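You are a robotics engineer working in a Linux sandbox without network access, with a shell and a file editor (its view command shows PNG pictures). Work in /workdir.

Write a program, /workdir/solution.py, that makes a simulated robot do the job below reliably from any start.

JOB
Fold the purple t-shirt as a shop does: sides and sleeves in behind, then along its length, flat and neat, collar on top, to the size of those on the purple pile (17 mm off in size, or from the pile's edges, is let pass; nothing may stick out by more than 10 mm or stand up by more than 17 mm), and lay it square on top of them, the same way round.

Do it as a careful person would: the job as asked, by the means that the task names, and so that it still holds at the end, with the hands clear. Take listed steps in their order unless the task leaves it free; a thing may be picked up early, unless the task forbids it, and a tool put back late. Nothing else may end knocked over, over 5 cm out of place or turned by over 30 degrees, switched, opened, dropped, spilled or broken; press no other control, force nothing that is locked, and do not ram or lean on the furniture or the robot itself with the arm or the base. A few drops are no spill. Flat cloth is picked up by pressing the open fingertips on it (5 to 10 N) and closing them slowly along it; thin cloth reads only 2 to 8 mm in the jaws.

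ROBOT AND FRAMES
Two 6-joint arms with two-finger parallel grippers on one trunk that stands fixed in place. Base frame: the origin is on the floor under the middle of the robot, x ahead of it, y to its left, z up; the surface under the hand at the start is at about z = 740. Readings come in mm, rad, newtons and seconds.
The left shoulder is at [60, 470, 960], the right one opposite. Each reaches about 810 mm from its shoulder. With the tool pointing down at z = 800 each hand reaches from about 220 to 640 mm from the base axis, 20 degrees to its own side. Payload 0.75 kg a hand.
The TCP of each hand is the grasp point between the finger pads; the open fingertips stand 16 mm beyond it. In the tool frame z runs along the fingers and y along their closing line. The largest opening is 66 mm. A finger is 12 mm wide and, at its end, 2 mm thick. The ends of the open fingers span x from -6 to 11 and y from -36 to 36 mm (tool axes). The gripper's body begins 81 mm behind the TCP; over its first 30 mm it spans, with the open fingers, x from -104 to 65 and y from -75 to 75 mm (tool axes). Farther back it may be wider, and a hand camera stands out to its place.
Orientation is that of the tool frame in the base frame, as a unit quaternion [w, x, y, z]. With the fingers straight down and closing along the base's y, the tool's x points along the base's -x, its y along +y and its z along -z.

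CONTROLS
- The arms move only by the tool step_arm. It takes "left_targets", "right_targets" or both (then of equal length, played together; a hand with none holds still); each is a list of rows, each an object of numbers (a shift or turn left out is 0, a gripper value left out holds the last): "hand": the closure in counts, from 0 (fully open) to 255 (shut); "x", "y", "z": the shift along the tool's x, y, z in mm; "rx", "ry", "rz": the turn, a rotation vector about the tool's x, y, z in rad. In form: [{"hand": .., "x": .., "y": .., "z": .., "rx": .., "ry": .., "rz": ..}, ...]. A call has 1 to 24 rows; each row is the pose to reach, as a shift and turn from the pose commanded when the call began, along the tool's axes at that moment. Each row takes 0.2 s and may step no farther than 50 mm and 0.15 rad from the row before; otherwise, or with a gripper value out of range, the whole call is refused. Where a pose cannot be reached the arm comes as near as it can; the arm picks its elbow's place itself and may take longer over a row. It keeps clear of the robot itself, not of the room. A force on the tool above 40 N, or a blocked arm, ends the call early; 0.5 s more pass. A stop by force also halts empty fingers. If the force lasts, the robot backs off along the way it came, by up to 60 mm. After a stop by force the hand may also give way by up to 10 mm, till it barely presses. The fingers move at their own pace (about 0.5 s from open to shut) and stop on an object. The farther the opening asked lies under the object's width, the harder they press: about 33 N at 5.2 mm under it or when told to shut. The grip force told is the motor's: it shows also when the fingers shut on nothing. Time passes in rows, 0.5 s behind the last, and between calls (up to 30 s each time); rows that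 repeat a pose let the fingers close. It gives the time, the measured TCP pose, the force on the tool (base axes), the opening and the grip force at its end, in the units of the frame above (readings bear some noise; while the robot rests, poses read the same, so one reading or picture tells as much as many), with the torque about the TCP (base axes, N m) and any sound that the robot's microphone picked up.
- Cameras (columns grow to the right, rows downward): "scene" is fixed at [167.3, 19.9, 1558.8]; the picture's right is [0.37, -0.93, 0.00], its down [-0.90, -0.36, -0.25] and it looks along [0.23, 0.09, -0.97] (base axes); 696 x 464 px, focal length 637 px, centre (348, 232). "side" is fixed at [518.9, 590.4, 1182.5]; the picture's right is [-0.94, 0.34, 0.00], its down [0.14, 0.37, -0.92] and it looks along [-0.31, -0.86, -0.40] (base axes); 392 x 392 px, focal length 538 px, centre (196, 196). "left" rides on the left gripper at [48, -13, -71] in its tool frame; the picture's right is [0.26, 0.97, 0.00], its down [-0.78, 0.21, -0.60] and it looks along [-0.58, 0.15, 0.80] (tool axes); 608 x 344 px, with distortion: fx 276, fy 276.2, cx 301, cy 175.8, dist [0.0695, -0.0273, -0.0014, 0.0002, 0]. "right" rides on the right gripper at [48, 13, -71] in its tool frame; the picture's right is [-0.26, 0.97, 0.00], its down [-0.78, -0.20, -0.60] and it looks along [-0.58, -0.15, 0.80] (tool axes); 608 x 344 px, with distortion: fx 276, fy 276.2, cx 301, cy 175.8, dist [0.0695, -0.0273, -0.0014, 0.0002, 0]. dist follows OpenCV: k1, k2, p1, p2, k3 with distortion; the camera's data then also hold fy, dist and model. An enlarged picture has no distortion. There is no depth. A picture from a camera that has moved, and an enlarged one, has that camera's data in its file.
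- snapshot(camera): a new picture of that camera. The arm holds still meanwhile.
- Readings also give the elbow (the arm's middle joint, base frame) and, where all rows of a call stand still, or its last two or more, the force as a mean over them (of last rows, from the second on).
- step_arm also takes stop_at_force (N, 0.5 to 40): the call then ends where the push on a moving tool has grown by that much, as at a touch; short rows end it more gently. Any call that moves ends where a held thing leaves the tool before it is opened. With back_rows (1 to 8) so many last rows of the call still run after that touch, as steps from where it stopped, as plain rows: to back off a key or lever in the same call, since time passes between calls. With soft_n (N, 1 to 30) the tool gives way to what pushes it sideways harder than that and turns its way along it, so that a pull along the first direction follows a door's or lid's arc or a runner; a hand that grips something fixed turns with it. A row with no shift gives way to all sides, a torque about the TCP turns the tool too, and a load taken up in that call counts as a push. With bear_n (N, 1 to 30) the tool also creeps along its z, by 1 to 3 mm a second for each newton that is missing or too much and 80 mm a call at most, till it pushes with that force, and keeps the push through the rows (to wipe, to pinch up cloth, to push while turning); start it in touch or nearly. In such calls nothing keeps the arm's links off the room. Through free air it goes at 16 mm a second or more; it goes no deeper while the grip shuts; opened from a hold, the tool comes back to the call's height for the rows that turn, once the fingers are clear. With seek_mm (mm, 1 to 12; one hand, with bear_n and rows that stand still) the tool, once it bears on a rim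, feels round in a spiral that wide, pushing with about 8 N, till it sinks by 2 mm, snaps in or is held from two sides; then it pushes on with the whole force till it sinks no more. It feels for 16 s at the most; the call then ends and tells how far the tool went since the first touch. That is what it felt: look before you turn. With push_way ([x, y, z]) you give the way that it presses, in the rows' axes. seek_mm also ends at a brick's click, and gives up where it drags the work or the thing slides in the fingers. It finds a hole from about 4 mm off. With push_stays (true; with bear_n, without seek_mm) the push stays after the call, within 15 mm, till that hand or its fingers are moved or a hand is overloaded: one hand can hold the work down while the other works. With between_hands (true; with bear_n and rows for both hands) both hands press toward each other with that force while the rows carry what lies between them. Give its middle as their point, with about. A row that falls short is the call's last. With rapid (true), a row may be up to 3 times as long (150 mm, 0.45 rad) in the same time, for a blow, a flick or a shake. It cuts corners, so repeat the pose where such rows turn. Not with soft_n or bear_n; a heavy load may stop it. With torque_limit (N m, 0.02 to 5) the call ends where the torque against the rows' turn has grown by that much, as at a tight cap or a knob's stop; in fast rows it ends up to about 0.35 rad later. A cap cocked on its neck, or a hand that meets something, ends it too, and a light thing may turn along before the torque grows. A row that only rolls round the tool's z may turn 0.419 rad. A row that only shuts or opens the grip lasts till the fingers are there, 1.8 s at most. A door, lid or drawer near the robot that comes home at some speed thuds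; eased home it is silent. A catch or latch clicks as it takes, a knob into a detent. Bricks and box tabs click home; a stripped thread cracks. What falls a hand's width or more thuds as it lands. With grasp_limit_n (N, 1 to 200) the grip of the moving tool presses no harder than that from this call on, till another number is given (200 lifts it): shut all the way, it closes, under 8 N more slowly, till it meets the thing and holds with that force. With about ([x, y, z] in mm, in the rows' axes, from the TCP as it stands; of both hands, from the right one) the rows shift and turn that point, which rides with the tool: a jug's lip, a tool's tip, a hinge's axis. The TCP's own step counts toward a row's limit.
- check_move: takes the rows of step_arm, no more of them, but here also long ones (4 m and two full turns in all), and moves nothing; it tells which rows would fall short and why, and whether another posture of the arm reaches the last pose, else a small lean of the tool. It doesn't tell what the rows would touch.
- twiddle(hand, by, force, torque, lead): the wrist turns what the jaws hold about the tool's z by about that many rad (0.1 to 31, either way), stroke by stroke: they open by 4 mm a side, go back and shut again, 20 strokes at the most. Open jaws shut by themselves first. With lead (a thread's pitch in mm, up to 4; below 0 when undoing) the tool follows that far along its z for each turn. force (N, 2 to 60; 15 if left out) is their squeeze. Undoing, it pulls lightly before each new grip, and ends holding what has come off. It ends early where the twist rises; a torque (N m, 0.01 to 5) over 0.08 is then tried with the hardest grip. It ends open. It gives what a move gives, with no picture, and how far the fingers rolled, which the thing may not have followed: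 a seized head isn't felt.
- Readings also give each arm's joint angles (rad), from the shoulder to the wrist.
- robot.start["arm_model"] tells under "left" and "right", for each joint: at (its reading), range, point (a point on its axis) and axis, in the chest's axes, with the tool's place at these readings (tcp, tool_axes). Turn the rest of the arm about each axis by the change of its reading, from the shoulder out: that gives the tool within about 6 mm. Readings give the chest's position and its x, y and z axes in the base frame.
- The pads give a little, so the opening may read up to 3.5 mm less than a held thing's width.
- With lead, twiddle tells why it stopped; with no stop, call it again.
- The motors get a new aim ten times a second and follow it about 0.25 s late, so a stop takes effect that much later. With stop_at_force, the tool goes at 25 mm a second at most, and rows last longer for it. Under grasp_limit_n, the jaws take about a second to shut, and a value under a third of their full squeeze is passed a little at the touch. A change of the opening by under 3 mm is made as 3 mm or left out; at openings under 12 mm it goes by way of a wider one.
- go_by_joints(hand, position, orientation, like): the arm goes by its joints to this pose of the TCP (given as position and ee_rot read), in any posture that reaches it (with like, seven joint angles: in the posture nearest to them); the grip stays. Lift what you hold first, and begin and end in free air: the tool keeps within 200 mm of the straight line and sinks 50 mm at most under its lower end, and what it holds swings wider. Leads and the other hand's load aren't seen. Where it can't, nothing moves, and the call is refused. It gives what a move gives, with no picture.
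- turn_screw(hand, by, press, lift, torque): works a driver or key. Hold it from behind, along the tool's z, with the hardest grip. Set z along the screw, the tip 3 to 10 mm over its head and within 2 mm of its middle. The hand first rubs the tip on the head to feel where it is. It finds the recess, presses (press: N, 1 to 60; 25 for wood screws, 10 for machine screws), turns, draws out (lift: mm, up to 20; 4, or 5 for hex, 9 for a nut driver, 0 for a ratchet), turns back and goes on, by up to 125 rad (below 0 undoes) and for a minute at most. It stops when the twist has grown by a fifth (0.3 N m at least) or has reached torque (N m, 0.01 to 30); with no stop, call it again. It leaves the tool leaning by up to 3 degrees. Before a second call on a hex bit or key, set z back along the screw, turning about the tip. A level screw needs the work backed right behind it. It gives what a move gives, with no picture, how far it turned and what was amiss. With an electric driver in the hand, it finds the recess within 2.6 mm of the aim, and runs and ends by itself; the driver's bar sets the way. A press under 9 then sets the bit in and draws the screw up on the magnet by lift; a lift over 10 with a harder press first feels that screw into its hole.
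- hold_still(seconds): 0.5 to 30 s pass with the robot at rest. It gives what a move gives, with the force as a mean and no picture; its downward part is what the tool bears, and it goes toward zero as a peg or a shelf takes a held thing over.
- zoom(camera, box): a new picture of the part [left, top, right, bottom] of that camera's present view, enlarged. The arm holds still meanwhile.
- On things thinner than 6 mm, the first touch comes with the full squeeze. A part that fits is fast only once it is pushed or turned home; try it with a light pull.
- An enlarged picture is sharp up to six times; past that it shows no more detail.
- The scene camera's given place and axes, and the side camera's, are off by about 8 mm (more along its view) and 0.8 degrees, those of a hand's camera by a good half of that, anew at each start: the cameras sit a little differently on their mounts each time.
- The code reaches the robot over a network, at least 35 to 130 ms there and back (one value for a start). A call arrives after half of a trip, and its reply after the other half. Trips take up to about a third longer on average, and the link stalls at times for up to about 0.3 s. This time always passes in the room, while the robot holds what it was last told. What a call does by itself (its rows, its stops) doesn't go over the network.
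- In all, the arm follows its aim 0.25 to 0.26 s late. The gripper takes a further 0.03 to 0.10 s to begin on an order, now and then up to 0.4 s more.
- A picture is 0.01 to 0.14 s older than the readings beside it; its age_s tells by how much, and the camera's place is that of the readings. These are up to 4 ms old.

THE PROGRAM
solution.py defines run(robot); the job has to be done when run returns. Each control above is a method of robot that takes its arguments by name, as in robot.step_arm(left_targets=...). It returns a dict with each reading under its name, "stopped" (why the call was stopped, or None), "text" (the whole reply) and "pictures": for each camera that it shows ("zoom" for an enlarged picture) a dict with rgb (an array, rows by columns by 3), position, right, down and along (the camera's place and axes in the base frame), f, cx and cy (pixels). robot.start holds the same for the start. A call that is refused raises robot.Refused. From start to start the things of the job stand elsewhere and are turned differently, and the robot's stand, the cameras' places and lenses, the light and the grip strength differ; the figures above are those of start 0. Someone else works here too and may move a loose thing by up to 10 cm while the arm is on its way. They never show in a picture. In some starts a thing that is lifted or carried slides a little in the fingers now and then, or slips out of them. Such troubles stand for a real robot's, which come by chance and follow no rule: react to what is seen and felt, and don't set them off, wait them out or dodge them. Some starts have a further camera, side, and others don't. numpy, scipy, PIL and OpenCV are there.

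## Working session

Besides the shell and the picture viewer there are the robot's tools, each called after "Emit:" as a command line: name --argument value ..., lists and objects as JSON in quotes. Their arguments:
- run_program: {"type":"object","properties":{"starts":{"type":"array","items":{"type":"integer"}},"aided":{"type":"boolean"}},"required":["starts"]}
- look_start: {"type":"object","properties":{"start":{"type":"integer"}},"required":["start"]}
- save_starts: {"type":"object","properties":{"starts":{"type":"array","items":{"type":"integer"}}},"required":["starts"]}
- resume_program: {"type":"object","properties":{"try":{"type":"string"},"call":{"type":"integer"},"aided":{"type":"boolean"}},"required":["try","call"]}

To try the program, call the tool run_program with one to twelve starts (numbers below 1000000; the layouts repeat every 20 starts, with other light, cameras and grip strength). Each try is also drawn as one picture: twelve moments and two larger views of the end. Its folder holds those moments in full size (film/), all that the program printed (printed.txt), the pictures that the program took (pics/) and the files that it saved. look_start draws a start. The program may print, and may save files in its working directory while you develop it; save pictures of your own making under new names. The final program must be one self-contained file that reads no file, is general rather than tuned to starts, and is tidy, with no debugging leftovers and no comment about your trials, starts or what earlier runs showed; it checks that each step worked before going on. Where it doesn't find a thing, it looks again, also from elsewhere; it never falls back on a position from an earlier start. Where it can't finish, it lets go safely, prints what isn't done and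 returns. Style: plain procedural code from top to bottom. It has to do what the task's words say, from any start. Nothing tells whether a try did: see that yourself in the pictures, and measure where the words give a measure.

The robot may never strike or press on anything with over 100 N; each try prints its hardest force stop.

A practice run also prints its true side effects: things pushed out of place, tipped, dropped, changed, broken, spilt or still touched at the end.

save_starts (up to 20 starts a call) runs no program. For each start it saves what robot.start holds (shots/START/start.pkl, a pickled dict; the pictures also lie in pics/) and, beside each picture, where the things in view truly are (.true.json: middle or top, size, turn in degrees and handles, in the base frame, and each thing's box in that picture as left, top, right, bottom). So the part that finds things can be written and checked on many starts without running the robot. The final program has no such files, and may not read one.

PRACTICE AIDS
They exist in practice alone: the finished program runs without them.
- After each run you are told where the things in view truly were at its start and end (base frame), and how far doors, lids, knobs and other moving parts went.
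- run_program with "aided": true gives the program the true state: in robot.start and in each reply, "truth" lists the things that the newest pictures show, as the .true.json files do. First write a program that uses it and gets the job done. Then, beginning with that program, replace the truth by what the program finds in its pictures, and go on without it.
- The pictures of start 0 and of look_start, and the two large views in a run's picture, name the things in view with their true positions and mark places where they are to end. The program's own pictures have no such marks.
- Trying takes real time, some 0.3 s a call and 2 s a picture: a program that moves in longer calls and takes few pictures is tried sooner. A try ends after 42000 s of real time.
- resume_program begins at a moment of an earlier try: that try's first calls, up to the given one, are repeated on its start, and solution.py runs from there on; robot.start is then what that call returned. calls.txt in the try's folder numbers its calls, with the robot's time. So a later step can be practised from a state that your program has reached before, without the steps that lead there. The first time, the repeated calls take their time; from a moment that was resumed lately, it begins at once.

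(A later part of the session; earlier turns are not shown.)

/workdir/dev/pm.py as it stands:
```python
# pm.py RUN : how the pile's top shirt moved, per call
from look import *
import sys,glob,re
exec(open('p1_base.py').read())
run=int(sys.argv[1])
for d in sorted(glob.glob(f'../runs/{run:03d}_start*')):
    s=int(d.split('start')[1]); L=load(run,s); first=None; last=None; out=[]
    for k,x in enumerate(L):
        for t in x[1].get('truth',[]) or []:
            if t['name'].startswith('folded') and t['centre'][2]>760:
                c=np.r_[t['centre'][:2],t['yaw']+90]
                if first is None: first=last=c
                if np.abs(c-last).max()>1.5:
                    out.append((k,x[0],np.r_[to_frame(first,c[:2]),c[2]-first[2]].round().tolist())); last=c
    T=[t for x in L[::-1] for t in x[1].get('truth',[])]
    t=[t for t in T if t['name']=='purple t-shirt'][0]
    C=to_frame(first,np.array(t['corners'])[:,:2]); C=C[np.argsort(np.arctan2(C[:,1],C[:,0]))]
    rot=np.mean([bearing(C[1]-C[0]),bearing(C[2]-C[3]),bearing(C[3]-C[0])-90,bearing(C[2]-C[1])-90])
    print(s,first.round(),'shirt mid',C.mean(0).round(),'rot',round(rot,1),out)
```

Emit:
run_program --starts '[513,514,515,517,518,521,510,511,523,502,505,424]' --aided true

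```text
start 513: the program ran to its end; ended at 203 s after 158 calls; force stops 0; side effects: none; picture: runs/069_start513/film.png
truly, at the start (base frame, mm): purple t-shirt middle [431.0, 20.0, 742.0], its own corners (two of the hem, then the upper outer ends) [[200.0, -147.0, 742.0], [200.0, 186.0, 742.0], [546.0, 272.0, 743.0], [546.0, -232.0, 743.0]], the middle of its top edge [634.0, 20.0, 742.0], 100% lying open; folded purple t-shirt middle [389.0, 455.0, 771.0], turned -98.0 degrees; folded purple t-shirt middle [398.0, 440.0, 750.0], turned -101.0 degrees; bubble tub middle [568.0, -467.0, 1172.0], turned -89.0 degrees
truly, at the end (base frame, mm): purple t-shirt middle [386.0, 447.0, 793.0], its own corners (two of the hem, then the upper outer ends) [[491.0, 500.0, 789.0], [465.0, 414.0, 791.0], [450.0, 486.0, 787.0], [414.0, 390.0, 795.0]], the middle of its top edge [501.0, 437.0, 783.0], 28% lying open; folded purple t-shirt middle [389.0, 454.0, 771.0], turned -98.0 degrees; folded purple t-shirt middle [398.0, 440.0, 750.0], turned -101.0 degrees; confetti tube middle [570.0, -474.0, 845.0], turned -95.0 degrees; bubble tub middle [568.0, -467.0, 1172.0], turned -89.0 degrees; confetti tube middle [575.0, -557.0, 845.0], turned -88.0 degrees
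The shirt lies folded on the pile.

start 514: the program ran to its end; ended at 214 s after 163 calls; force stops 0; side effects: wk pile was pushed out of place; picture: runs/069_start514/film.png
truly, at the start (base frame, mm): purple t-shirt middle [431.0, 20.0, 742.0], its own corners (two of the hem, then the upper outer ends) [[200.0, -147.0, 742.0], [200.0, 186.0, 742.0], [546.0, 272.0, 743.0], [546.0, -232.0, 743.0]], the middle of its top edge [634.0, 20.0, 742.0], 100% lying open
truly, at the end (base frame, mm): purple t-shirt middle [460.0, 485.0, 777.0], its own corners (two of the hem, then the upper outer ends) [[524.0, 561.0, 766.0], [544.0, 489.0, 773.0], [499.0, 548.0, 773.0], [515.0, 458.0, 778.0]], the middle of its top edge [549.0, 529.0, 763.0], 26% lying open; folded purple t-shirt middle [474.0, 507.0, 750.0], turned -75.0 degrees; confetti tube middle [570.0, -474.0, 845.0], turned -95.0 degrees; folded purple t-shirt middle [380.0, 631.0, 764.0], turned -34.0 degrees
The shirt lies folded on the pile.

start 515: the program ran to its end; ended at 222 s after 166 calls; force stops 0; side effects: none; picture: runs/069_start515/film.png
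truly, at the start (base frame, mm): purple t-shirt middle [431.0, 20.0, 742.0], its own corners (two of the hem, then the upper outer ends) [[200.0, -147.0, 742.0], [200.0, 186.0, 742.0], [546.0, 272.0, 743.0], [546.0, -232.0, 743.0]], the middle of its top edge [634.0, 20.0, 742.0], 100% lying open; folded purple t-shirt middle [385.0, 490.0, 771.0], turned -80.0 degrees; folded purple t-shirt middle [398.0, 490.0, 750.0], turned -83.0 degrees
truly, at the end (base frame, mm): purple t-shirt middle [377.0, 486.0, 793.0], its own corners (two of the hem, then the upper outer ends) [[451.0, 544.0, 791.0], [440.0, 479.0, 789.0], [428.0, 535.0, 791.0], [432.0, 454.0, 796.0]], the middle of its top edge [495.0, 506.0, 783.0], 29% lying open; folded purple t-shirt middle [399.0, 490.0, 750.0], turned -83.0 degrees; confetti tube middle [570.0, -474.0, 845.0], turned -95.0 degrees; confetti tube middle [575.0, -557.0, 845.0], turned -88.0 degrees
The shirt lies folded on the pile.

start 517: the program ran to its end; ended at 207 s after 159 calls; force stops 0; side effects: none; picture: runs/069_start517/film.png
truly, at the start (base frame, mm): purple t-shirt middle [431.0, 20.0, 742.0], its own corners (two of the hem, then the upper outer ends) [[200.0, -147.0, 742.0], [200.0, 186.0, 742.0], [546.0, 272.0, 743.0], [546.0, -232.0, 743.0]], the middle of its top edge [634.0, 20.0, 742.0], 100% lying open; confetti tube middle [570.0, -474.0, 845.0], turned -95.0 degrees; folded purple t-shirt middle [306.0, 505.0, 771.0], turned -95.0 degrees; folded purple t-shirt middle [316.0, 492.0, 750.0], turned -97.0 degrees
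truly, at the end (base frame, mm): purple t-shirt middle [297.0, 510.0, 791.0], its own corners (two of the hem, then the upper outer ends) [[392.0, 578.0, 780.0], [380.0, 492.0, 790.0], [353.0, 550.0, 787.0], [333.0, 457.0, 795.0]], the middle of its top edge [411.0, 515.0, 783.0], 27% lying open; folded purple t-shirt middle [307.0, 476.0, 771.0], turned -90.0 degrees; folded purple t-shirt middle [316.0, 492.0, 750.0], turned -97.0 degrees; confetti tube middle [570.0, -474.0, 845.0], turned -95.0 degrees; confetti tube middle [575.0, -557.0, 845.0], turned -88.0 degrees
The shirt lies folded on the pile.

start 518: the program ran to its end; ended at 207 s after 159 calls; force stops 0; side effects: none; picture: runs/069_start518/film.png
truly, at the start (base frame, mm): purple t-shirt middle [431.0, 20.0, 742.0], its own corners (two of the hem, then the upper outer ends) [[200.0, -147.0, 742.0], [200.0, 186.0, 742.0], [546.0, 272.0, 743.0], [546.0, -232.0, 743.0]], the middle of its top edge [634.0, 20.0, 742.0], 100% lying open; folded purple t-shirt middle [463.0, 511.0, 771.0], turned -79.0 degrees; folded purple t-shirt middle [476.0, 512.0, 750.0], turned -81.0 degrees; bubble tub middle [568.0, -467.0, 1172.0], turned -89.0 degrees
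truly, at the end (base frame, mm): purple t-shirt middle [458.0, 501.0, 792.0], its own corners (two of the hem, then the upper outer ends) [[530.0, 563.0, 789.0], [552.0, 495.0, 788.0], [507.0, 544.0, 794.0], [516.0, 460.0, 796.0]], the middle of its top edge [569.0, 538.0, 783.0], 30% lying open; folded purple t-shirt middle [464.0, 508.0, 771.0], turned -78.0 degrees; folded purple t-shirt middle [476.0, 512.0, 750.0], turned -81.0 degrees; confetti tube middle [570.0, -474.0, 845.0], turned -95.0 degrees; bubble tub middle [568.0, -467.0, 1172.0], turned -89.0 degrees; confetti tube middle [575.0, -557.0, 845.0], turned -88.0 degrees
The shirt lies folded on the pile.

start 521: the program ran to its end; ended at 209 s after 159 calls; force stops 0; side effects: none; picture: runs/069_start521/film.png
truly, at the start (base frame, mm): purple t-shirt middle [431.0, 20.0, 742.0], its own corners (two of the hem, then the upper outer ends) [[200.0, -147.0, 742.0], [200.0, 186.0, 742.0], [546.0, 272.0, 743.0], [546.0, -232.0, 743.0]], the middle of its top edge [634.0, 20.0, 742.0], 100% lying open; folded purple t-shirt middle [449.0, 488.0, 771.0], turned -88.0 degrees; folded purple t-shirt middle [460.0, 482.0, 750.0], turned -90.0 degrees
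truly, at the end (base frame, mm): purple t-shirt middle [443.0, 485.0, 792.0], its own corners (two of the hem, then the upper outer ends) [[529.0, 532.0, 787.0], [518.0, 468.0, 789.0], [501.0, 528.0, 791.0], [488.0, 438.0, 796.0]], the middle of its top edge [560.0, 498.0, 783.0], 29% lying open; folded purple t-shirt middle [449.0, 488.0, 771.0], turned -88.0 degrees; folded purple t-shirt middle [461.0, 482.0, 750.0], turned -90.0 degrees; confetti tube middle [570.0, -474.0, 845.0], turned -95.0 degrees; confetti tube middle [575.0, -557.0, 845.0], turned -88.0 degrees
The shirt lies folded on the pile.

start 510: the program ran to its end; ended at 202 s after 158 calls; force stops 0; side effects: none; picture: runs/069_start510/film.png
truly, at the start (base frame, mm): purple t-shirt middle [431.0, 20.0, 742.0], its own corners (two of the hem, then the upper outer ends) [[200.0, -147.0, 742.0], [200.0, 186.0, 742.0], [546.0, 272.0, 743.0], [546.0, -232.0, 743.0]], the middle of its top edge [634.0, 20.0, 742.0], 100% lying open; folded purple t-shirt middle [385.0, 513.0, 771.0], turned -82.0 degrees; folded purple t-shirt middle [399.0, 512.0, 750.0], turned -85.0 degrees
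truly, at the end (base frame, mm): purple t-shirt middle [381.0, 504.0, 792.0], its own corners (two of the hem, then the upper outer ends) [[462.0, 563.0, 786.0], [440.0, 483.0, 792.0], [436.0, 572.0, 793.0], [439.0, 462.0, 801.0]], the middle of its top edge [501.0, 519.0, 783.0], 29% lying open; folded purple t-shirt middle [385.0, 513.0, 771.0], turned -82.0 degrees; folded purple t-shirt middle [399.0, 512.0, 750.0], turned -85.0 degrees; confetti tube middle [570.0, -474.0, 845.0], turned -95.0 degrees; confetti tube middle [575.0, -557.0, 845.0], turned -88.0 degrees
The shirt lies folded on the pile.

start 511: the program ran to its end; ended at 214 s after 158 calls; force stops 0; side effects: none; picture: runs/069_start511/film.png
truly, at the start (base frame, mm): purple t-shirt middle [431.0, 20.0, 742.0], its own corners (two of the hem, then the upper outer ends) [[200.0, -147.0, 742.0], [200.0, 186.0, 742.0], [546.0, 272.0, 743.0], [546.0, -232.0, 743.0]], the middle of its top edge [634.0, 20.0, 742.0], 100% lying open; folded purple t-shirt middle [330.0, 419.0, 771.0], turned -59.0 degrees; folded purple t-shirt middle [342.0, 414.0, 750.0], turned -61.0 degrees; confetti tube middle [570.0, -474.0, 845.0], turned -95.0 degrees
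truly, at the end (base frame, mm): purple t-shirt middle [326.0, 407.0, 793.0], its own corners (two of the hem, then the upper outer ends) [[366.0, 519.0, 787.0], [396.0, 436.0, 789.0], [347.0, 479.0, 789.0], [392.0, 388.0, 800.0]], the middle of its top edge [422.0, 474.0, 783.0], 29% lying open; folded purple t-shirt middle [330.0, 419.0, 771.0], turned -59.0 degrees; folded purple t-shirt middle [342.0, 414.0, 750.0], turned -62.0 degrees; confetti tube middle [570.0, -474.0, 845.0], turned -95.0 degrees; confetti tube middle [575.0, -557.0, 845.0], turned -88.0 degrees
The shirt lies folded on the pile.

start 523: the program ran to its end; ended at 215 s after 164 calls; force stops 0; side effects: none; picture: runs/069_start523/film.png
truly, at the start (base frame, mm): purple t-shirt middle [431.0, 20.0, 742.0], its own corners (two of the hem, then the upper outer ends) [[200.0, -147.0, 742.0], [200.0, 186.0, 742.0], [546.0, 272.0, 743.0], [546.0, -232.0, 743.0]], the middle of its top edge [634.0, 20.0, 742.0], 100% lying open; folded purple t-shirt middle [357.0, 418.0, 771.0], turned -108.0 degrees; folded purple t-shirt middle [363.0, 409.0, 750.0], turned -111.0 degrees
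truly, at the end (base frame, mm): purple t-shirt middle [347.0, 414.0, 793.0], its own corners (two of the hem, then the upper outer ends) [[433.0, 405.0, 788.0], [391.0, 379.0, 792.0], [425.0, 439.0, 791.0], [366.0, 356.0, 795.0]], the middle of its top edge [459.0, 382.0, 783.0], 26% lying open; folded purple t-shirt middle [357.0, 418.0, 771.0], turned -108.0 degrees; folded purple t-shirt middle [363.0, 409.0, 750.0], turned -111.0 degrees; confetti tube middle [570.0, -474.0, 845.0], turned -95.0 degrees; confetti tube middle [575.0, -557.0, 845.0], turned -88.0 degrees
The shirt lies folded on the pile.

start 502: the program ran to its end; ended at 212 s after 162 calls; force stops 0; side effects: none; picture: runs/069_start502/film.png
truly, at the start (base frame, mm): purple t-shirt middle [431.0, 20.0, 742.0], its own corners (two of the hem, then the upper outer ends) [[200.0, -147.0, 742.0], [200.0, 186.0, 742.0], [546.0, 272.0, 743.0], [546.0, -232.0, 743.0]], the middle of its top edge [634.0, 20.0, 742.0], 100% lying open; folded purple t-shirt middle [455.0, 488.0, 771.0], turned -69.0 degrees; confetti tube middle [570.0, -474.0, 845.0], turned -95.0 degrees; folded purple t-shirt middle [468.0, 486.0, 750.0], turned -71.0 degrees
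truly, at the end (base frame, mm): purple t-shirt middle [443.0, 481.0, 793.0], its own corners (two of the hem, then the upper outer ends) [[512.0, 564.0, 787.0], [519.0, 478.0, 794.0], [476.0, 547.0, 793.0], [504.0, 443.0, 800.0]], the middle of its top edge [544.0, 538.0, 783.0], 28% lying open; folded purple t-shirt middle [454.0, 489.0, 771.0], turned -69.0 degrees; folded purple t-shirt middle [467.0, 487.0, 750.0], turned -72.0 degrees; confetti tube middle [570.0, -474.0, 845.0], turned -95.0 degrees; confetti tube middle [575.0, -557.0, 845.0], turned -88.0 degrees
The shirt lies folded on the pile.

start 505: the program ran to its end; ended at 210 s after 158 calls; force stops 0; side effects: none; picture: runs/069_start505/film.png
truly, at the start (base frame, mm): purple t-shirt middle [431.0, 20.0, 742.0], its own corners (two of the hem, then the upper outer ends) [[200.0, -147.0, 742.0], [200.0, 186.0, 742.0], [546.0, 272.0, 743.0], [546.0, -232.0, 743.0]], the middle of its top edge [634.0, 20.0, 742.0], 100% lying open; folded purple t-shirt middle [416.0, 475.0, 771.0], turned -118.0 degrees; folded purple t-shirt middle [420.0, 468.0, 750.0], turned -121.0 degrees
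truly, at the end (base frame, mm): purple t-shirt middle [412.0, 481.0, 792.0], its own corners (two of the hem, then the upper outer ends) [[500.0, 476.0, 789.0], [466.0, 427.0, 790.0], [477.0, 485.0, 790.0], [441.0, 415.0, 802.0]], the middle of its top edge [522.0, 438.0, 783.0], 29% lying open; folded purple t-shirt middle [416.0, 475.0, 771.0], turned -118.0 degrees; folded purple t-shirt middle [420.0, 468.0, 750.0], turned -121.0 degrees; confetti tube middle [570.0, -474.0, 845.0], turned -95.0 degrees; bubble tub middle [568.0, -467.0, 1172.0], turned -89.0 degrees; confetti tube middle [575.0, -557.0, 845.0], turned -88.0 degrees
The shirt lies folded on the pile.

start 424: the program ran to its end; ended at 230 s after 187 calls; force stops 0; side effects: none; picture: runs/069_start424/film.png
truly, at the start (base frame, mm): purple t-shirt middle [431.0, 20.0, 742.0], its own corners (two of the hem, then the upper outer ends) [[200.0, -147.0, 742.0], [200.0, 186.0, 742.0], [546.0, 272.0, 743.0], [546.0, -232.0, 743.0]], the middle of its top edge [634.0, 20.0, 742.0], 100% lying open; folded purple t-shirt middle [319.0, 380.0, 771.0], turned -68.0 degrees; folded purple t-shirt middle [332.0, 377.0, 750.0], turned -70.0 degrees; confetti tube middle [570.0, -474.0, 845.0], turned -95.0 degrees
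truly, at the end (base frame, mm): purple t-shirt middle [313.0, 370.0, 794.0], its own corners (two of the hem, then the upper outer ends) [[374.0, 458.0, 789.0], [400.0, 360.0, 798.0], [356.0, 425.0, 794.0], [367.0, 346.0, 804.0]], the middle of its top edge [409.0, 417.0, 783.0], 28% lying open; folded purple t-shirt middle [319.0, 380.0, 771.0], turned -68.0 degrees; folded purple t-shirt middle [332.0, 378.0, 750.0], turned -70.0 degrees; confetti tube middle [570.0, -474.0, 845.0], turned -95.0 degrees; confetti tube middle [575.0, -557.0, 845.0], turned -88.0 degrees
The shirt lies folded on the pile.
```

```bash
cd /workdir/dev; python3 pm.py 69; cat ../runs/069_start514/out.txt 2>/dev/null | tail -60; ls ../runs | tail -15
```

```text
424 [319. 380.  22.] shirt mid [-10.  -4.] rot 1.0 []
502 [455. 488.  21.] shirt mid [-12.   0.] rot 1.0 []
505 [416. 475. -28.] shirt mid [-3.  7.] rot 1.7 []
510 [385. 513.   8.] shirt mid [-2. -3.] rot -1.2 []
511 [330. 419.  31.] shirt mid [-7. -9.] rot 3.4 []
513 [389. 455.  -8.] shirt mid [ 3. -8.] rot -1.0 []
514 [461. 506.  18.] shirt mid [ -5. -18.] rot 3.3 [(119, 'move', [-42.0, 138.0, 42.0]), (139, 'move', [-41.0, 139.0, 41.0]), (144, 'move', [-41.0, 143.0, 40.0]), (145, 'move', [-38.0, 144.0, 38.0])]
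515 [385. 490.  10.] shirt mid [-6. -1.] rot -3.1 []
517 [306. 505.  -5.] shirt mid [-6.  5.] rot 2.5 [(117, 'move', [3.0, -28.0, 5.0])]
518 [463. 511.  11.] shirt mid [ -4. -10.] rot 2.7 [(118, 'move', [0.0, -3.0, 1.0])]
521 [449. 488.   2.] shirt mid [-2. -5.] rot 0.3 []
523 [357. 418. -18.] shirt mid [-5. -6.] rot -0.6 []
  t=136.0 turn_onto_pile>take_packet | r [406.6, -12.6, 754.6] e=[3.9, 3.9, 7.6] F=[3, 4, 6] g=39.9
  t=137.4 turn_onto_pile>take_packet | l [383.9, 90.2, 763.1] e=[11.4, 9.9, 4.4] F=[-7, 18, 15] g=55.9
  t=141.6 turn_onto_pile>take_packet | l [397.0, 32.7, 766.8] e=[10.4, 4.6, 4.1] F=[5, 0, 0] g=55.9
  t=142.4 take_packet>make_up | l [394.4, 33.1, 763.8] e=[19.4, 11.2, 1.1] F=[9, 0, -5] g=56.0
scoop [-4.3, 9.5] 740.0
#under own [[453.0, -8.0], [449.0, 29.0], [441.0, -28.0], [415.0, 41.0]] neck [499.0, 14.0, 742.0] top 784.0 c [378.0, 3.0, 752.0] corners [[482.0, 104.0], [278.0, 86.0], [279.0, -88.0], [498.0, -79.0]]
  t=144.2 turn_onto_pile>take_packet | l [388.8, 40.2, 762.0] e=[-5.1, -7.5, 2.2] F=[1, -5, 1] g=8.5
  t=147.0 take_packet>withdraw | r [281.3, -307.5, 948.9] e=[1.3, 2.5, -1.1] F=[7, 6, 0] g=65.9
held [12.9, 50.4] [241.2, 178.5] 8.5 18.8
#scooped own [[456.0, -7.0], [452.0, 43.0], [443.0, -25.0], [418.0, 50.0]] neck [495.0, 20.0, 742.0] top 795.0 c [380.0, 10.0, 755.0] corners [[467.0, 117.0], [288.0, 96.0], [279.0, -78.0], [499.0, -73.0]]
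  t=151.3 with_retries>turn_onto_pile | l [498.5, 458.2, 802.3] e=[-0.0, -3.5, -1.4] F=[-11, 5, 4] g=8.2
  t=152.1 turn_onto_pile>make_up | l [498.9, 460.8, 802.0] e=[0.2, -4.2, -3.1] F=[1, -1, 1] g=8.2
#laid top [844.0] pile [379.0, 624.0, 765.0, -30.0]
  t=153.5 turn_onto_pile>draw_out | l [495.5, 470.6, 812.0] e=[-1.1, -3.3, -12.1] F=[14, -6, -9] g=46.1
  t=155.9 turn_onto_pile>draw_out | l [506.4, 381.1, 870.3] e=[-2.5, 1.4, -13.8] F=[2, -1, -7] g=46.1
#out top [816.0] pile [379.0, 624.0, 765.0, -30.0]
  t=156.7 _run_code>inspect | l [507.3, 380.3, 885.8] e=[-1.6, 0.6, -14.2] F=[2, -2, -8] g=46.1
  t=159.3 inspect>look_at | l [433.7, 494.8, 1017.4] e=[1.5, 2.8, -9.3] F=[0, 0, -5] g=66.0
#before top [816.0] pile [379.0, 624.0, 765.0, -30.0]
  t=162.1 _run_code>inspect | l [508.9, 377.0, 900.6] e=[-0.0, -2.7, 0.6] F=[-14, 9, 2] g=46.0
  t=164.9 _run_code>pat_down | l [490.3, 450.7, 812.4] e=[0.7, -3.2, 3.0] F=[2, 1, 4] g=32.0
  t=167.1 _run_code>pat_down | l [490.5, 449.8, 773.2] e=[1.7, -3.7, 3.3] F=[1, 0, 5] g=32.0
  t=168.3 _run_code>pat_down | l [484.4, 450.5, 832.0] e=[-6.0, -3.7, -11.0] F=[1, 0, -6] g=32.0
#tip 10 -58 top [816.0] pile [379.0, 624.0, 765.0, -30.0]
  t=169.7 _run_code>pat_down | l [539.8, 474.2, 809.6] e=[-0.3, -3.3, 0.8] F=[-4, 1, 3] g=32.0
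  t=170.8 _run_code>pat_down | l [539.7, 473.8, 803.1] e=[0.4, -3.4, 33.9] F=[6, -1, -3] g=32.0 TOUCH
  t=172.0 _run_code>pat_down | l [534.9, 474.3, 836.7] e=[-5.9, -3.6, -5.7] F=[2, 0, -7] g=32.0
#tip 65 -52 top [816.0] pile [379.0, 624.0, 765.0, -30.0]
  t=174.0 _run_code>pat_down | l [420.7, 430.7, 821.7] e=[0.5, -2.5, 11.4] F=[2, -1, 4] g=32.0
  t=176.2 _run_code>pat_down | l [421.7, 429.8, 783.0] e=[2.5, -2.9, 12.0] F=[2, -1, 4] g=32.0
  t=177.4 _run_code>pat_down | l [417.1, 432.6, 846.1] e=[-3.9, -1.0, 2.4] F=[1, 0, -7] g=32.0
#tip -62 -55 top [816.0] pile [379.0, 624.0, 765.0, -30.0]
  t=178.8 _run_code>pat_down | l [393.6, 476.6, 823.8] e=[2.0, -3.8, 13.2] F=[2, 0, 5] g=32.0
  t=181.3 _run_code>pat_down | l [392.4, 473.9, 785.7] e=[1.7, -5.8, 14.3] F=[2, -1, -3] g=31.7 TOUCH
  t=182.5 _run_code>pat_down | l [389.7, 478.5, 838.2] e=[-2.7, -2.5, -5.8] F=[1, 0, -8] g=32.0
#tip -72 0 top [816.0] pile [379.0, 626.0, 765.0, -31.0]
  t=183.9 _run_code>pat_down | l [385.2, 533.0, 814.8] e=[3.0, -1.0, 4.1] F=[2, 0, 5] g=32.0
  t=186.0 _run_code>pat_down | l [386.3, 530.0, 788.6] e=[4.9, -3.0, 17.1] F=[2, 0, 1] g=32.0 TOUCH
  t=187.2 _run_code>pat_down | l [381.5, 530.5, 838.7] e=[-1.4, -4.2, -5.3] F=[0, -1, -8] g=32.0
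#tip -62 55 top [814.0] pile [380.0, 626.0, 765.0, -31.0]
  t=188.6 _run_code>pat_down | l [445.2, 554.0, 814.8] e=[5.0, -3.3, 4.9] F=[3, 0, 5] g=32.0
  t=191.0 _run_code>pat_down | l [445.6, 551.9, 778.2] e=[6.1, -4.8, 7.6] F=[4, 0, -5] g=31.9 TOUCH
  t=192.2 _run_code>pat_down | l [441.1, 552.8, 838.6] e=[0.2, -5.2, -4.8] F=[1, 0, -7] g=32.0
#tip 0 58 top [814.0] pile [380.0, 631.0, 764.0, -34.0]
  t=193.6 _run_code>pat_down | l [506.2, 569.1, 818.6] e=[6.6, -2.9, 9.5] F=[1, 0, 5] g=32.0
  t=195.8 _run_code>pat_down | l [507.9, 567.6, 778.6] e=[9.1, -3.8, 9.0] F=[1, 0, 5] g=32.0
  t=197.0 _run_code>pat_down | l [501.1, 566.1, 837.0] e=[0.8, -6.4, -5.8] F=[2, 0, -7] g=32.0
#tip 60 52 top [814.0] pile [380.0, 631.0, 764.0, -34.0]
  t=198.4 _run_code>pat_down | l [499.9, 516.6, 818.4] e=[8.2, -3.7, 9.0] F=[1, 0, 5] g=32.0
  t=200.6 _run_code>pat_down | l [500.3, 516.4, 779.5] e=[9.4, -3.4, 9.6] F=[2, 0, 5] g=32.0
  t=201.8 _run_code>pat_down | l [491.6, 516.1, 836.6] e=[-0.9, -4.7, -6.4] F=[2, 0, -7] g=32.0
#tip 35 5 top [814.0] pile [380.0, 631.0, 764.0, -34.0]
  t=202.8 _run_code>inspect | l [491.7, 516.4, 894.3] e=[-0.8, -4.4, -5.7] F=[1, 0, -7] g=32.0
  t=204.5 inspect>look_at | l [433.3, 492.2, 1021.5] e=[1.1, 0.2, -5.2] F=[0, 0, -5] g=66.0
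#after top [814.0] pile [380.0, 631.0, 764.0, -34.0]
  t=205.8 _run_code>check_pile | l [431.7, 492.3, 1081.4] e=[-0.4, 0.2, 4.7] F=[-14, 0, -8] g=66.0
  t=207.0 check_pile>look_at | l [449.9, 501.5, 1005.6] e=[2.0, -2.3, 9.4] F=[1, 0, 5] g=66.0
  t=209.7 check_pile>look_at | l [476.7, 501.1, 963.4] e=[3.1, -1.6, -2.5] F=[15, -4, 0] g=66.0
  t=213.6 check_pile>withdraw | l [283.9, 309.8, 952.4] e=[3.9, -0.2, 2.4] F=[8, -5, 1] g=66.0 | r [278.5, -309.7, 948.7] e=[-1.5, 0.3, -1.3] F=[1, 0, 0] g=65.9
check [-10.8, 12.6, 12.2, 13.4]
066_start418
067_start418
068_start418
069_start424
069_start502
069_start505
069_start510
069_start511
069_start513
069_start514
069_start515
069_start517
069_start518
069_start521
069_start523
```

```bash
cd /workdir/dev; cat p6_pile.py; cat p7_run.py
```

```text
# ---------------------------------------------------------------- laying it on the pile

SCOOP_TILT, SCOOP_OPENING = 58.0, 56.0
SCOOP_DEPTH = 48.0   # how far the lower finger goes in under the packet's edge
SCOOP_X = 10.0       # how far from the packet's middle, toward the collar, its weight is balanced


def lower_finger(axes, opening):
    """From between the fingertips to the lower one."""
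    return -np.sign(axes[2, 1]) * axes[:, 1] * (opening / 2 + 1)


def page_axes(turn, tilt, side):
    """Rotation of the hand that holds the packet's side edge, from a tilt of -58 on the table to +62 on the pile."""
    across = 90 + side * turn
    return facing(across, tilt, across, side=side) @ Rot.from_euler("y", -10, degrees=True).as_matrix()


def held_along(robot, hand, packet, size, tip):
    """Where along the packet the jaws hold it. The scene camera shows their tip, expected at the given point,
    and how far the packet went along with the lower finger."""
    pic = picture(robot, "scene")
    seen = fingertip_in(pic, tip, bearing(AIM[hand][1][:, 2]), 36)
    fold = end_of(edge_points(pic, TABLE + 8), packet, (-150, -90), (0, 65), 35)
    expected = to_frame(packet, tip[:2])[0]
    if seen is None or fold is None:
        return expected
    return np.clip(to_frame(packet, seen)[0] - (fold + size[0] / 2), expected - 20, expected + 20)


def take_packet(robot, guess, length, side):
    """The hand on the pile's side slides its lower finger under that edge of the packet, while the other one
    holds the packet down, and shuts. Returns the packet's frame and size, and the held point in that frame."""
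    hand, other = HANDS[::side]
    packet, size = locate_packet(robot, guess, length)
    axes = page_axes(packet[2], -SCOOP_TILT, side)
    inward, sideways = unit(bearing(axes[:, 2])), unit(bearing(axes[:, 2]) + 90)
    goal = to_base(packet, [SCOOP_X, side * (size[1] / 2 - SCOOP_DEPTH)])
    axes = aim_for(hand, np.r_[goal, TABLE + 25], axes)[1]

    def lower_tip():
        return tip_of(hand) + lower_finger(tool_pose(hand)[1], SCOOP_OPENING)

    # Feel for the table beside the packet: a true touch bends the lower finger, which the opening shows.
    beside = goal - (SCOOP_DEPTH + 30) * inward
    move(robot, *[{hand: (np.r_[beside, z] - lower_finger(axes, SCOOP_OPENING), axes, SCOOP_OPENING)}
                  for z in (820, 775, 760)])
    free_gap = NOW[hand + "_finger_gap"]
    for _ in range(5):
        move(robot, shifted([hand], [0, 0, -25]), step=5, stop_at_force=8)
        if NOW[hand + "_finger_gap"] < free_gap - 0.25:
            break
    else:
        raise Slipped("the table was not felt")
    upper, too_high = 2 * tip_of(hand) - lower_tip(), lower_tip()[2] - (TABLE + 1)
    seen = fingertip_in(picture(robot, "scene"), upper - [0, 0, too_high], bearing(inward))
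    error = (aim_for(hand, upper, axes)[0] - upper)[:2] if seen is None else upper[:2] - seen
    log("error", error, lower_tip(), seen is None)  #D
    goal = goal + error

    spot = to_base(packet, [SCOOP_X, -25 * side])
    outward = bearing(spot - SHOULDER[other][:2])
    move(robot, {other: ([*spot, 830], leaning(other, [*spot, TABLE], (outward + 90) % 180, outward), 40)},
         {other: ([*spot, 785],)}, {other: ([*spot, TABLE + 6],), "rows": 3})

    # The finger only skims the table, and moves from side to side so that the cloth does not cling to it.
    edge = AIM[hand][0] + np.r_[goal - (SCOOP_DEPTH + 6) * inward - lower_tip()[:2], 0]
    ways = []
    for k in range(1, 10):
        shift = (SCOOP_DEPTH + 6) * k / 9 * inward + 20 * (-1) ** k * (k < 9) * sideways
        ways.append({hand: (edge + np.r_[shift, np.interp(k / 9, [0.3, 0.8], [0, 4])],), "rows": 2})
    move(robot, {hand: (edge,), "rows": 4})
    move(robot, *ways)
    make_up(robot, {hand: tip_of(hand) + np.r_[goal - lower_tip()[:2], 0]}, tolerance=4)
    log("scoop", to_frame([*goal, bearing(inward)], lower_tip()[:2]), lower_tip()[2])  #D
    mark(robot, "under")  #D
    move(robot, {hand: ([*(lower_tip()[:2] + 2 * inward), tip_of(hand)[2] - 4], None, 0), "rows": 4}, {"rows": 2},
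         grasp_limit_n=30)
    if NOW[hand + "_finger_gap"] < 3:
        draw_out(robot, hand)
        raise Slipped("the fingers did not get under the cloth")
    withdraw(robot, [other])
    tip = tip_of(hand) - [*error, too_high - 5]
    held = np.array([held_along(robot, hand, packet, size, tip), to_frame(packet, tip[:2])[1] + 8 * side])
    log("held", held, size, NOW[hand + "_finger_gap"], to_frame(packet, tip[:2])[0])  #D
    mark(robot, "scooped")  #D
    return packet, size, held


def draw_out(robot, hand):
    """Lifts the upper finger well off the cloth and draws the lower one out from under it."""
    move(robot, {hand: (AIM[hand][0] - lower_finger(AIM[hand][1], 40), None, 46), "rows": 4})
    back = -unit(bearing(AIM[hand][1][:, 2]))
    move(robot, shifted([hand], np.r_[80 * back, 4]), shifted([hand], np.r_[95 * back, 60]), step=18)


def turn_onto_pile(robot, guess, length, pile, side):
    """Draws the packet across the pile by its edge and turns it back like a page, so that its front comes up.
    It is lifted just enough not to push the pile's near edge. It passes the upright quickly and with its lower edge
    resting on the table, so that the flaps in it cannot drop out, and meets the pile's far edge gently.
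    The fingers lean no more than the packet does, so that the collar does not flop under it."""
    hand = HANDS[side < 0]
    packet, size, held = take_packet(robot, guess, length, side)
    hanging, half = abs(held[1]) + size[1] / 2, size[1] / 2
    pile = pile + [0, 0, 0.4 * side * (held[0] - SCOOP_X)]   # held off its balance, the packet hangs askew

    def way(across, height, tilt, rows=1):
        tip = np.r_[to_base(pile, [held[0], side * across]), PILE_TOP + height]
        while stretch(hand, tip, page_axes(pile[2], tilt, side)) > 571 and abs(tilt) > 2:
            tilt -= np.sign(tilt)
        return {hand: aim_for(hand, tip, page_axes(pile[2], tilt, side)), "rows": rows}

    low = hanging - (PILE_TOP - TABLE) - 16
    move(robot, {hand: ([*(tip_of(hand)[:2] + [0, 40 * side]), TABLE + 78], page_axes(packet[2], -50, side))},
         way(-half - 42, 66, -52, 3), way(-32, hanging - 8, -52), way(half + 15, 84, -38, 2),
         way(half + 90, 76, -20), way(half + 117, low, -5), way(half + 60, low + 1, 6),
         way(half - 15, low + 6, 26, 2), way(half - 75, 70, 48, 3), way(half - hanging + 14, 46, 64),
         way(half - hanging, 24, 62), step=140, rapid=True)
    if not holds(hand):
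        raise Slipped("the shirt slipped out of the fingers")
    end = np.r_[to_base(pile, held * [1, -1]), PILE_TOP + 24]
    make_up(robot, {hand: aim_for(hand, end, AIM[hand][1])[0]}, (1, 1, 1), tolerance=3.5)
    state(robot, "laid")  #D
    draw_out(robot, hand)
    state(robot, "out")  #D


def pat_down(robot, pile, side):
    """Presses flat, with a light touch, what the grip and the turn have raised."""
    hand = HANDS[side < 0]
    for x, y in ((10, -58), (65, -52), (-62, -55), (-72, 0), (-62, 55), (0, 58), (60, 52), (35, 5)):
        spot = to_base(pile, [x, side * y])
        axes = facing(90 + pile[2], np.clip((330 - spot[0]) / 3, 0, 28), 180)
        up, near, down = (aim_for(hand, np.r_[spot, PILE_TOP + z], axes) for z in (70, 36, -4))
        move(robot, {hand: (*up, 32)}, {hand: near, "rows": 2})
        move(robot, {hand: down}, step=5, stop_at_force=4)
        move(robot, {hand: up, "rows": 3})
        state(robot, f"tip {x} {y}")  #D


def check_pile(robot, pile, side, before):
    """Looks whether the table is clear of the shirt, and from above whether the pile has kept its outline."""
    move(robot, shifted([HANDS[side < 0]], [0, 0, 50]))
    reach = pile_reach(look_at(robot, pile, side), pile, side, PILE_TOP + 20)
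    if reach is None:
        reach = pile_reach(look_at(robot, pile, side, 90 + side * pile[2], 30, 290), pile, side, PILE_TOP + 20)
    withdraw(robot)
    scene = picture(robot, "scene")
    purple = np.abs(to_frame(pile, on_plane(scene, np.argwhere(colour_masks(scene)[0])[:, ::-1], PILE_TOP)))
    beside = (purple > before[:2] + 55).any(1) & (np.linalg.norm(purple, axis=1) < 550)
    if reach is None or beside.sum() > 300:
        raise Failed("the shirt does not lie neatly on the pile")
    log("check", reach - before)  #D
    if (reach - before).max() > 20:
        raise Failed(f"the shirt stands out from the pile by about {(reach - before).max():.0f} mm")



# ---------------------------------------------------------------- the job

def run(robot):
    NOW.update(robot.start)
    MODEL.update(robot.start["arm_model"])
    for hand in HANDS:
        AIM[hand] = [*tool_pose(hand), 66]
    to_do = ["folding the sides in", "folding the shirt along its length", "laying it square on the pile"]
    try:
        frame = survey(robot)
        pile, size, side = find_pile(robot)

        # The pile's rounded edges make its shirts look smaller than they are. The hem is folded a little narrower
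        # than the shoulders, so that it stays hidden behind them.
        length, width = size + [9, 4]
        taper = 19 / SHOULDER_X
        wanted = np.array([taper, width / 2 - taper * (SHOULDER_X - 70)])
        creases = {}
        frame, creases[-1] = with_retries(robot, fold_side, frame, creases, -1, wanted)
        frame, creases[1] = with_retries(robot, fold_side, frame, creases, 1, 2 * wanted - creases[-1])
        to_do.pop(0)

        packet = with_retries(robot, fold_length, frame, creases, length)
        packet, made = locate_packet(robot, packet, length)
        press_crease(robot, packet, made)
        to_do.pop(0)

        pile, side, reach = pile_again(robot, pile, side)
        with_retries(robot, turn_onto_pile, packet, length, pile, side)
        inspect(robot, pile, "before")  #D
        pat_down(robot, pile, side)
        inspect(robot, pile, "after")  #D
        check_pile(robot, pile, side, reach)
        print("The shirt lies folded on the pile.")
    except (Failed, robot.Refused) as trouble:
        log("FAILED", traceback.format_exc())  #D
        print(f"Not done: {', '.join(to_do)} ({trouble}).")
        try:
            put_down(robot)
        except (Failed, robot.Refused):
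            print("The hands could not be taken clear.")
```

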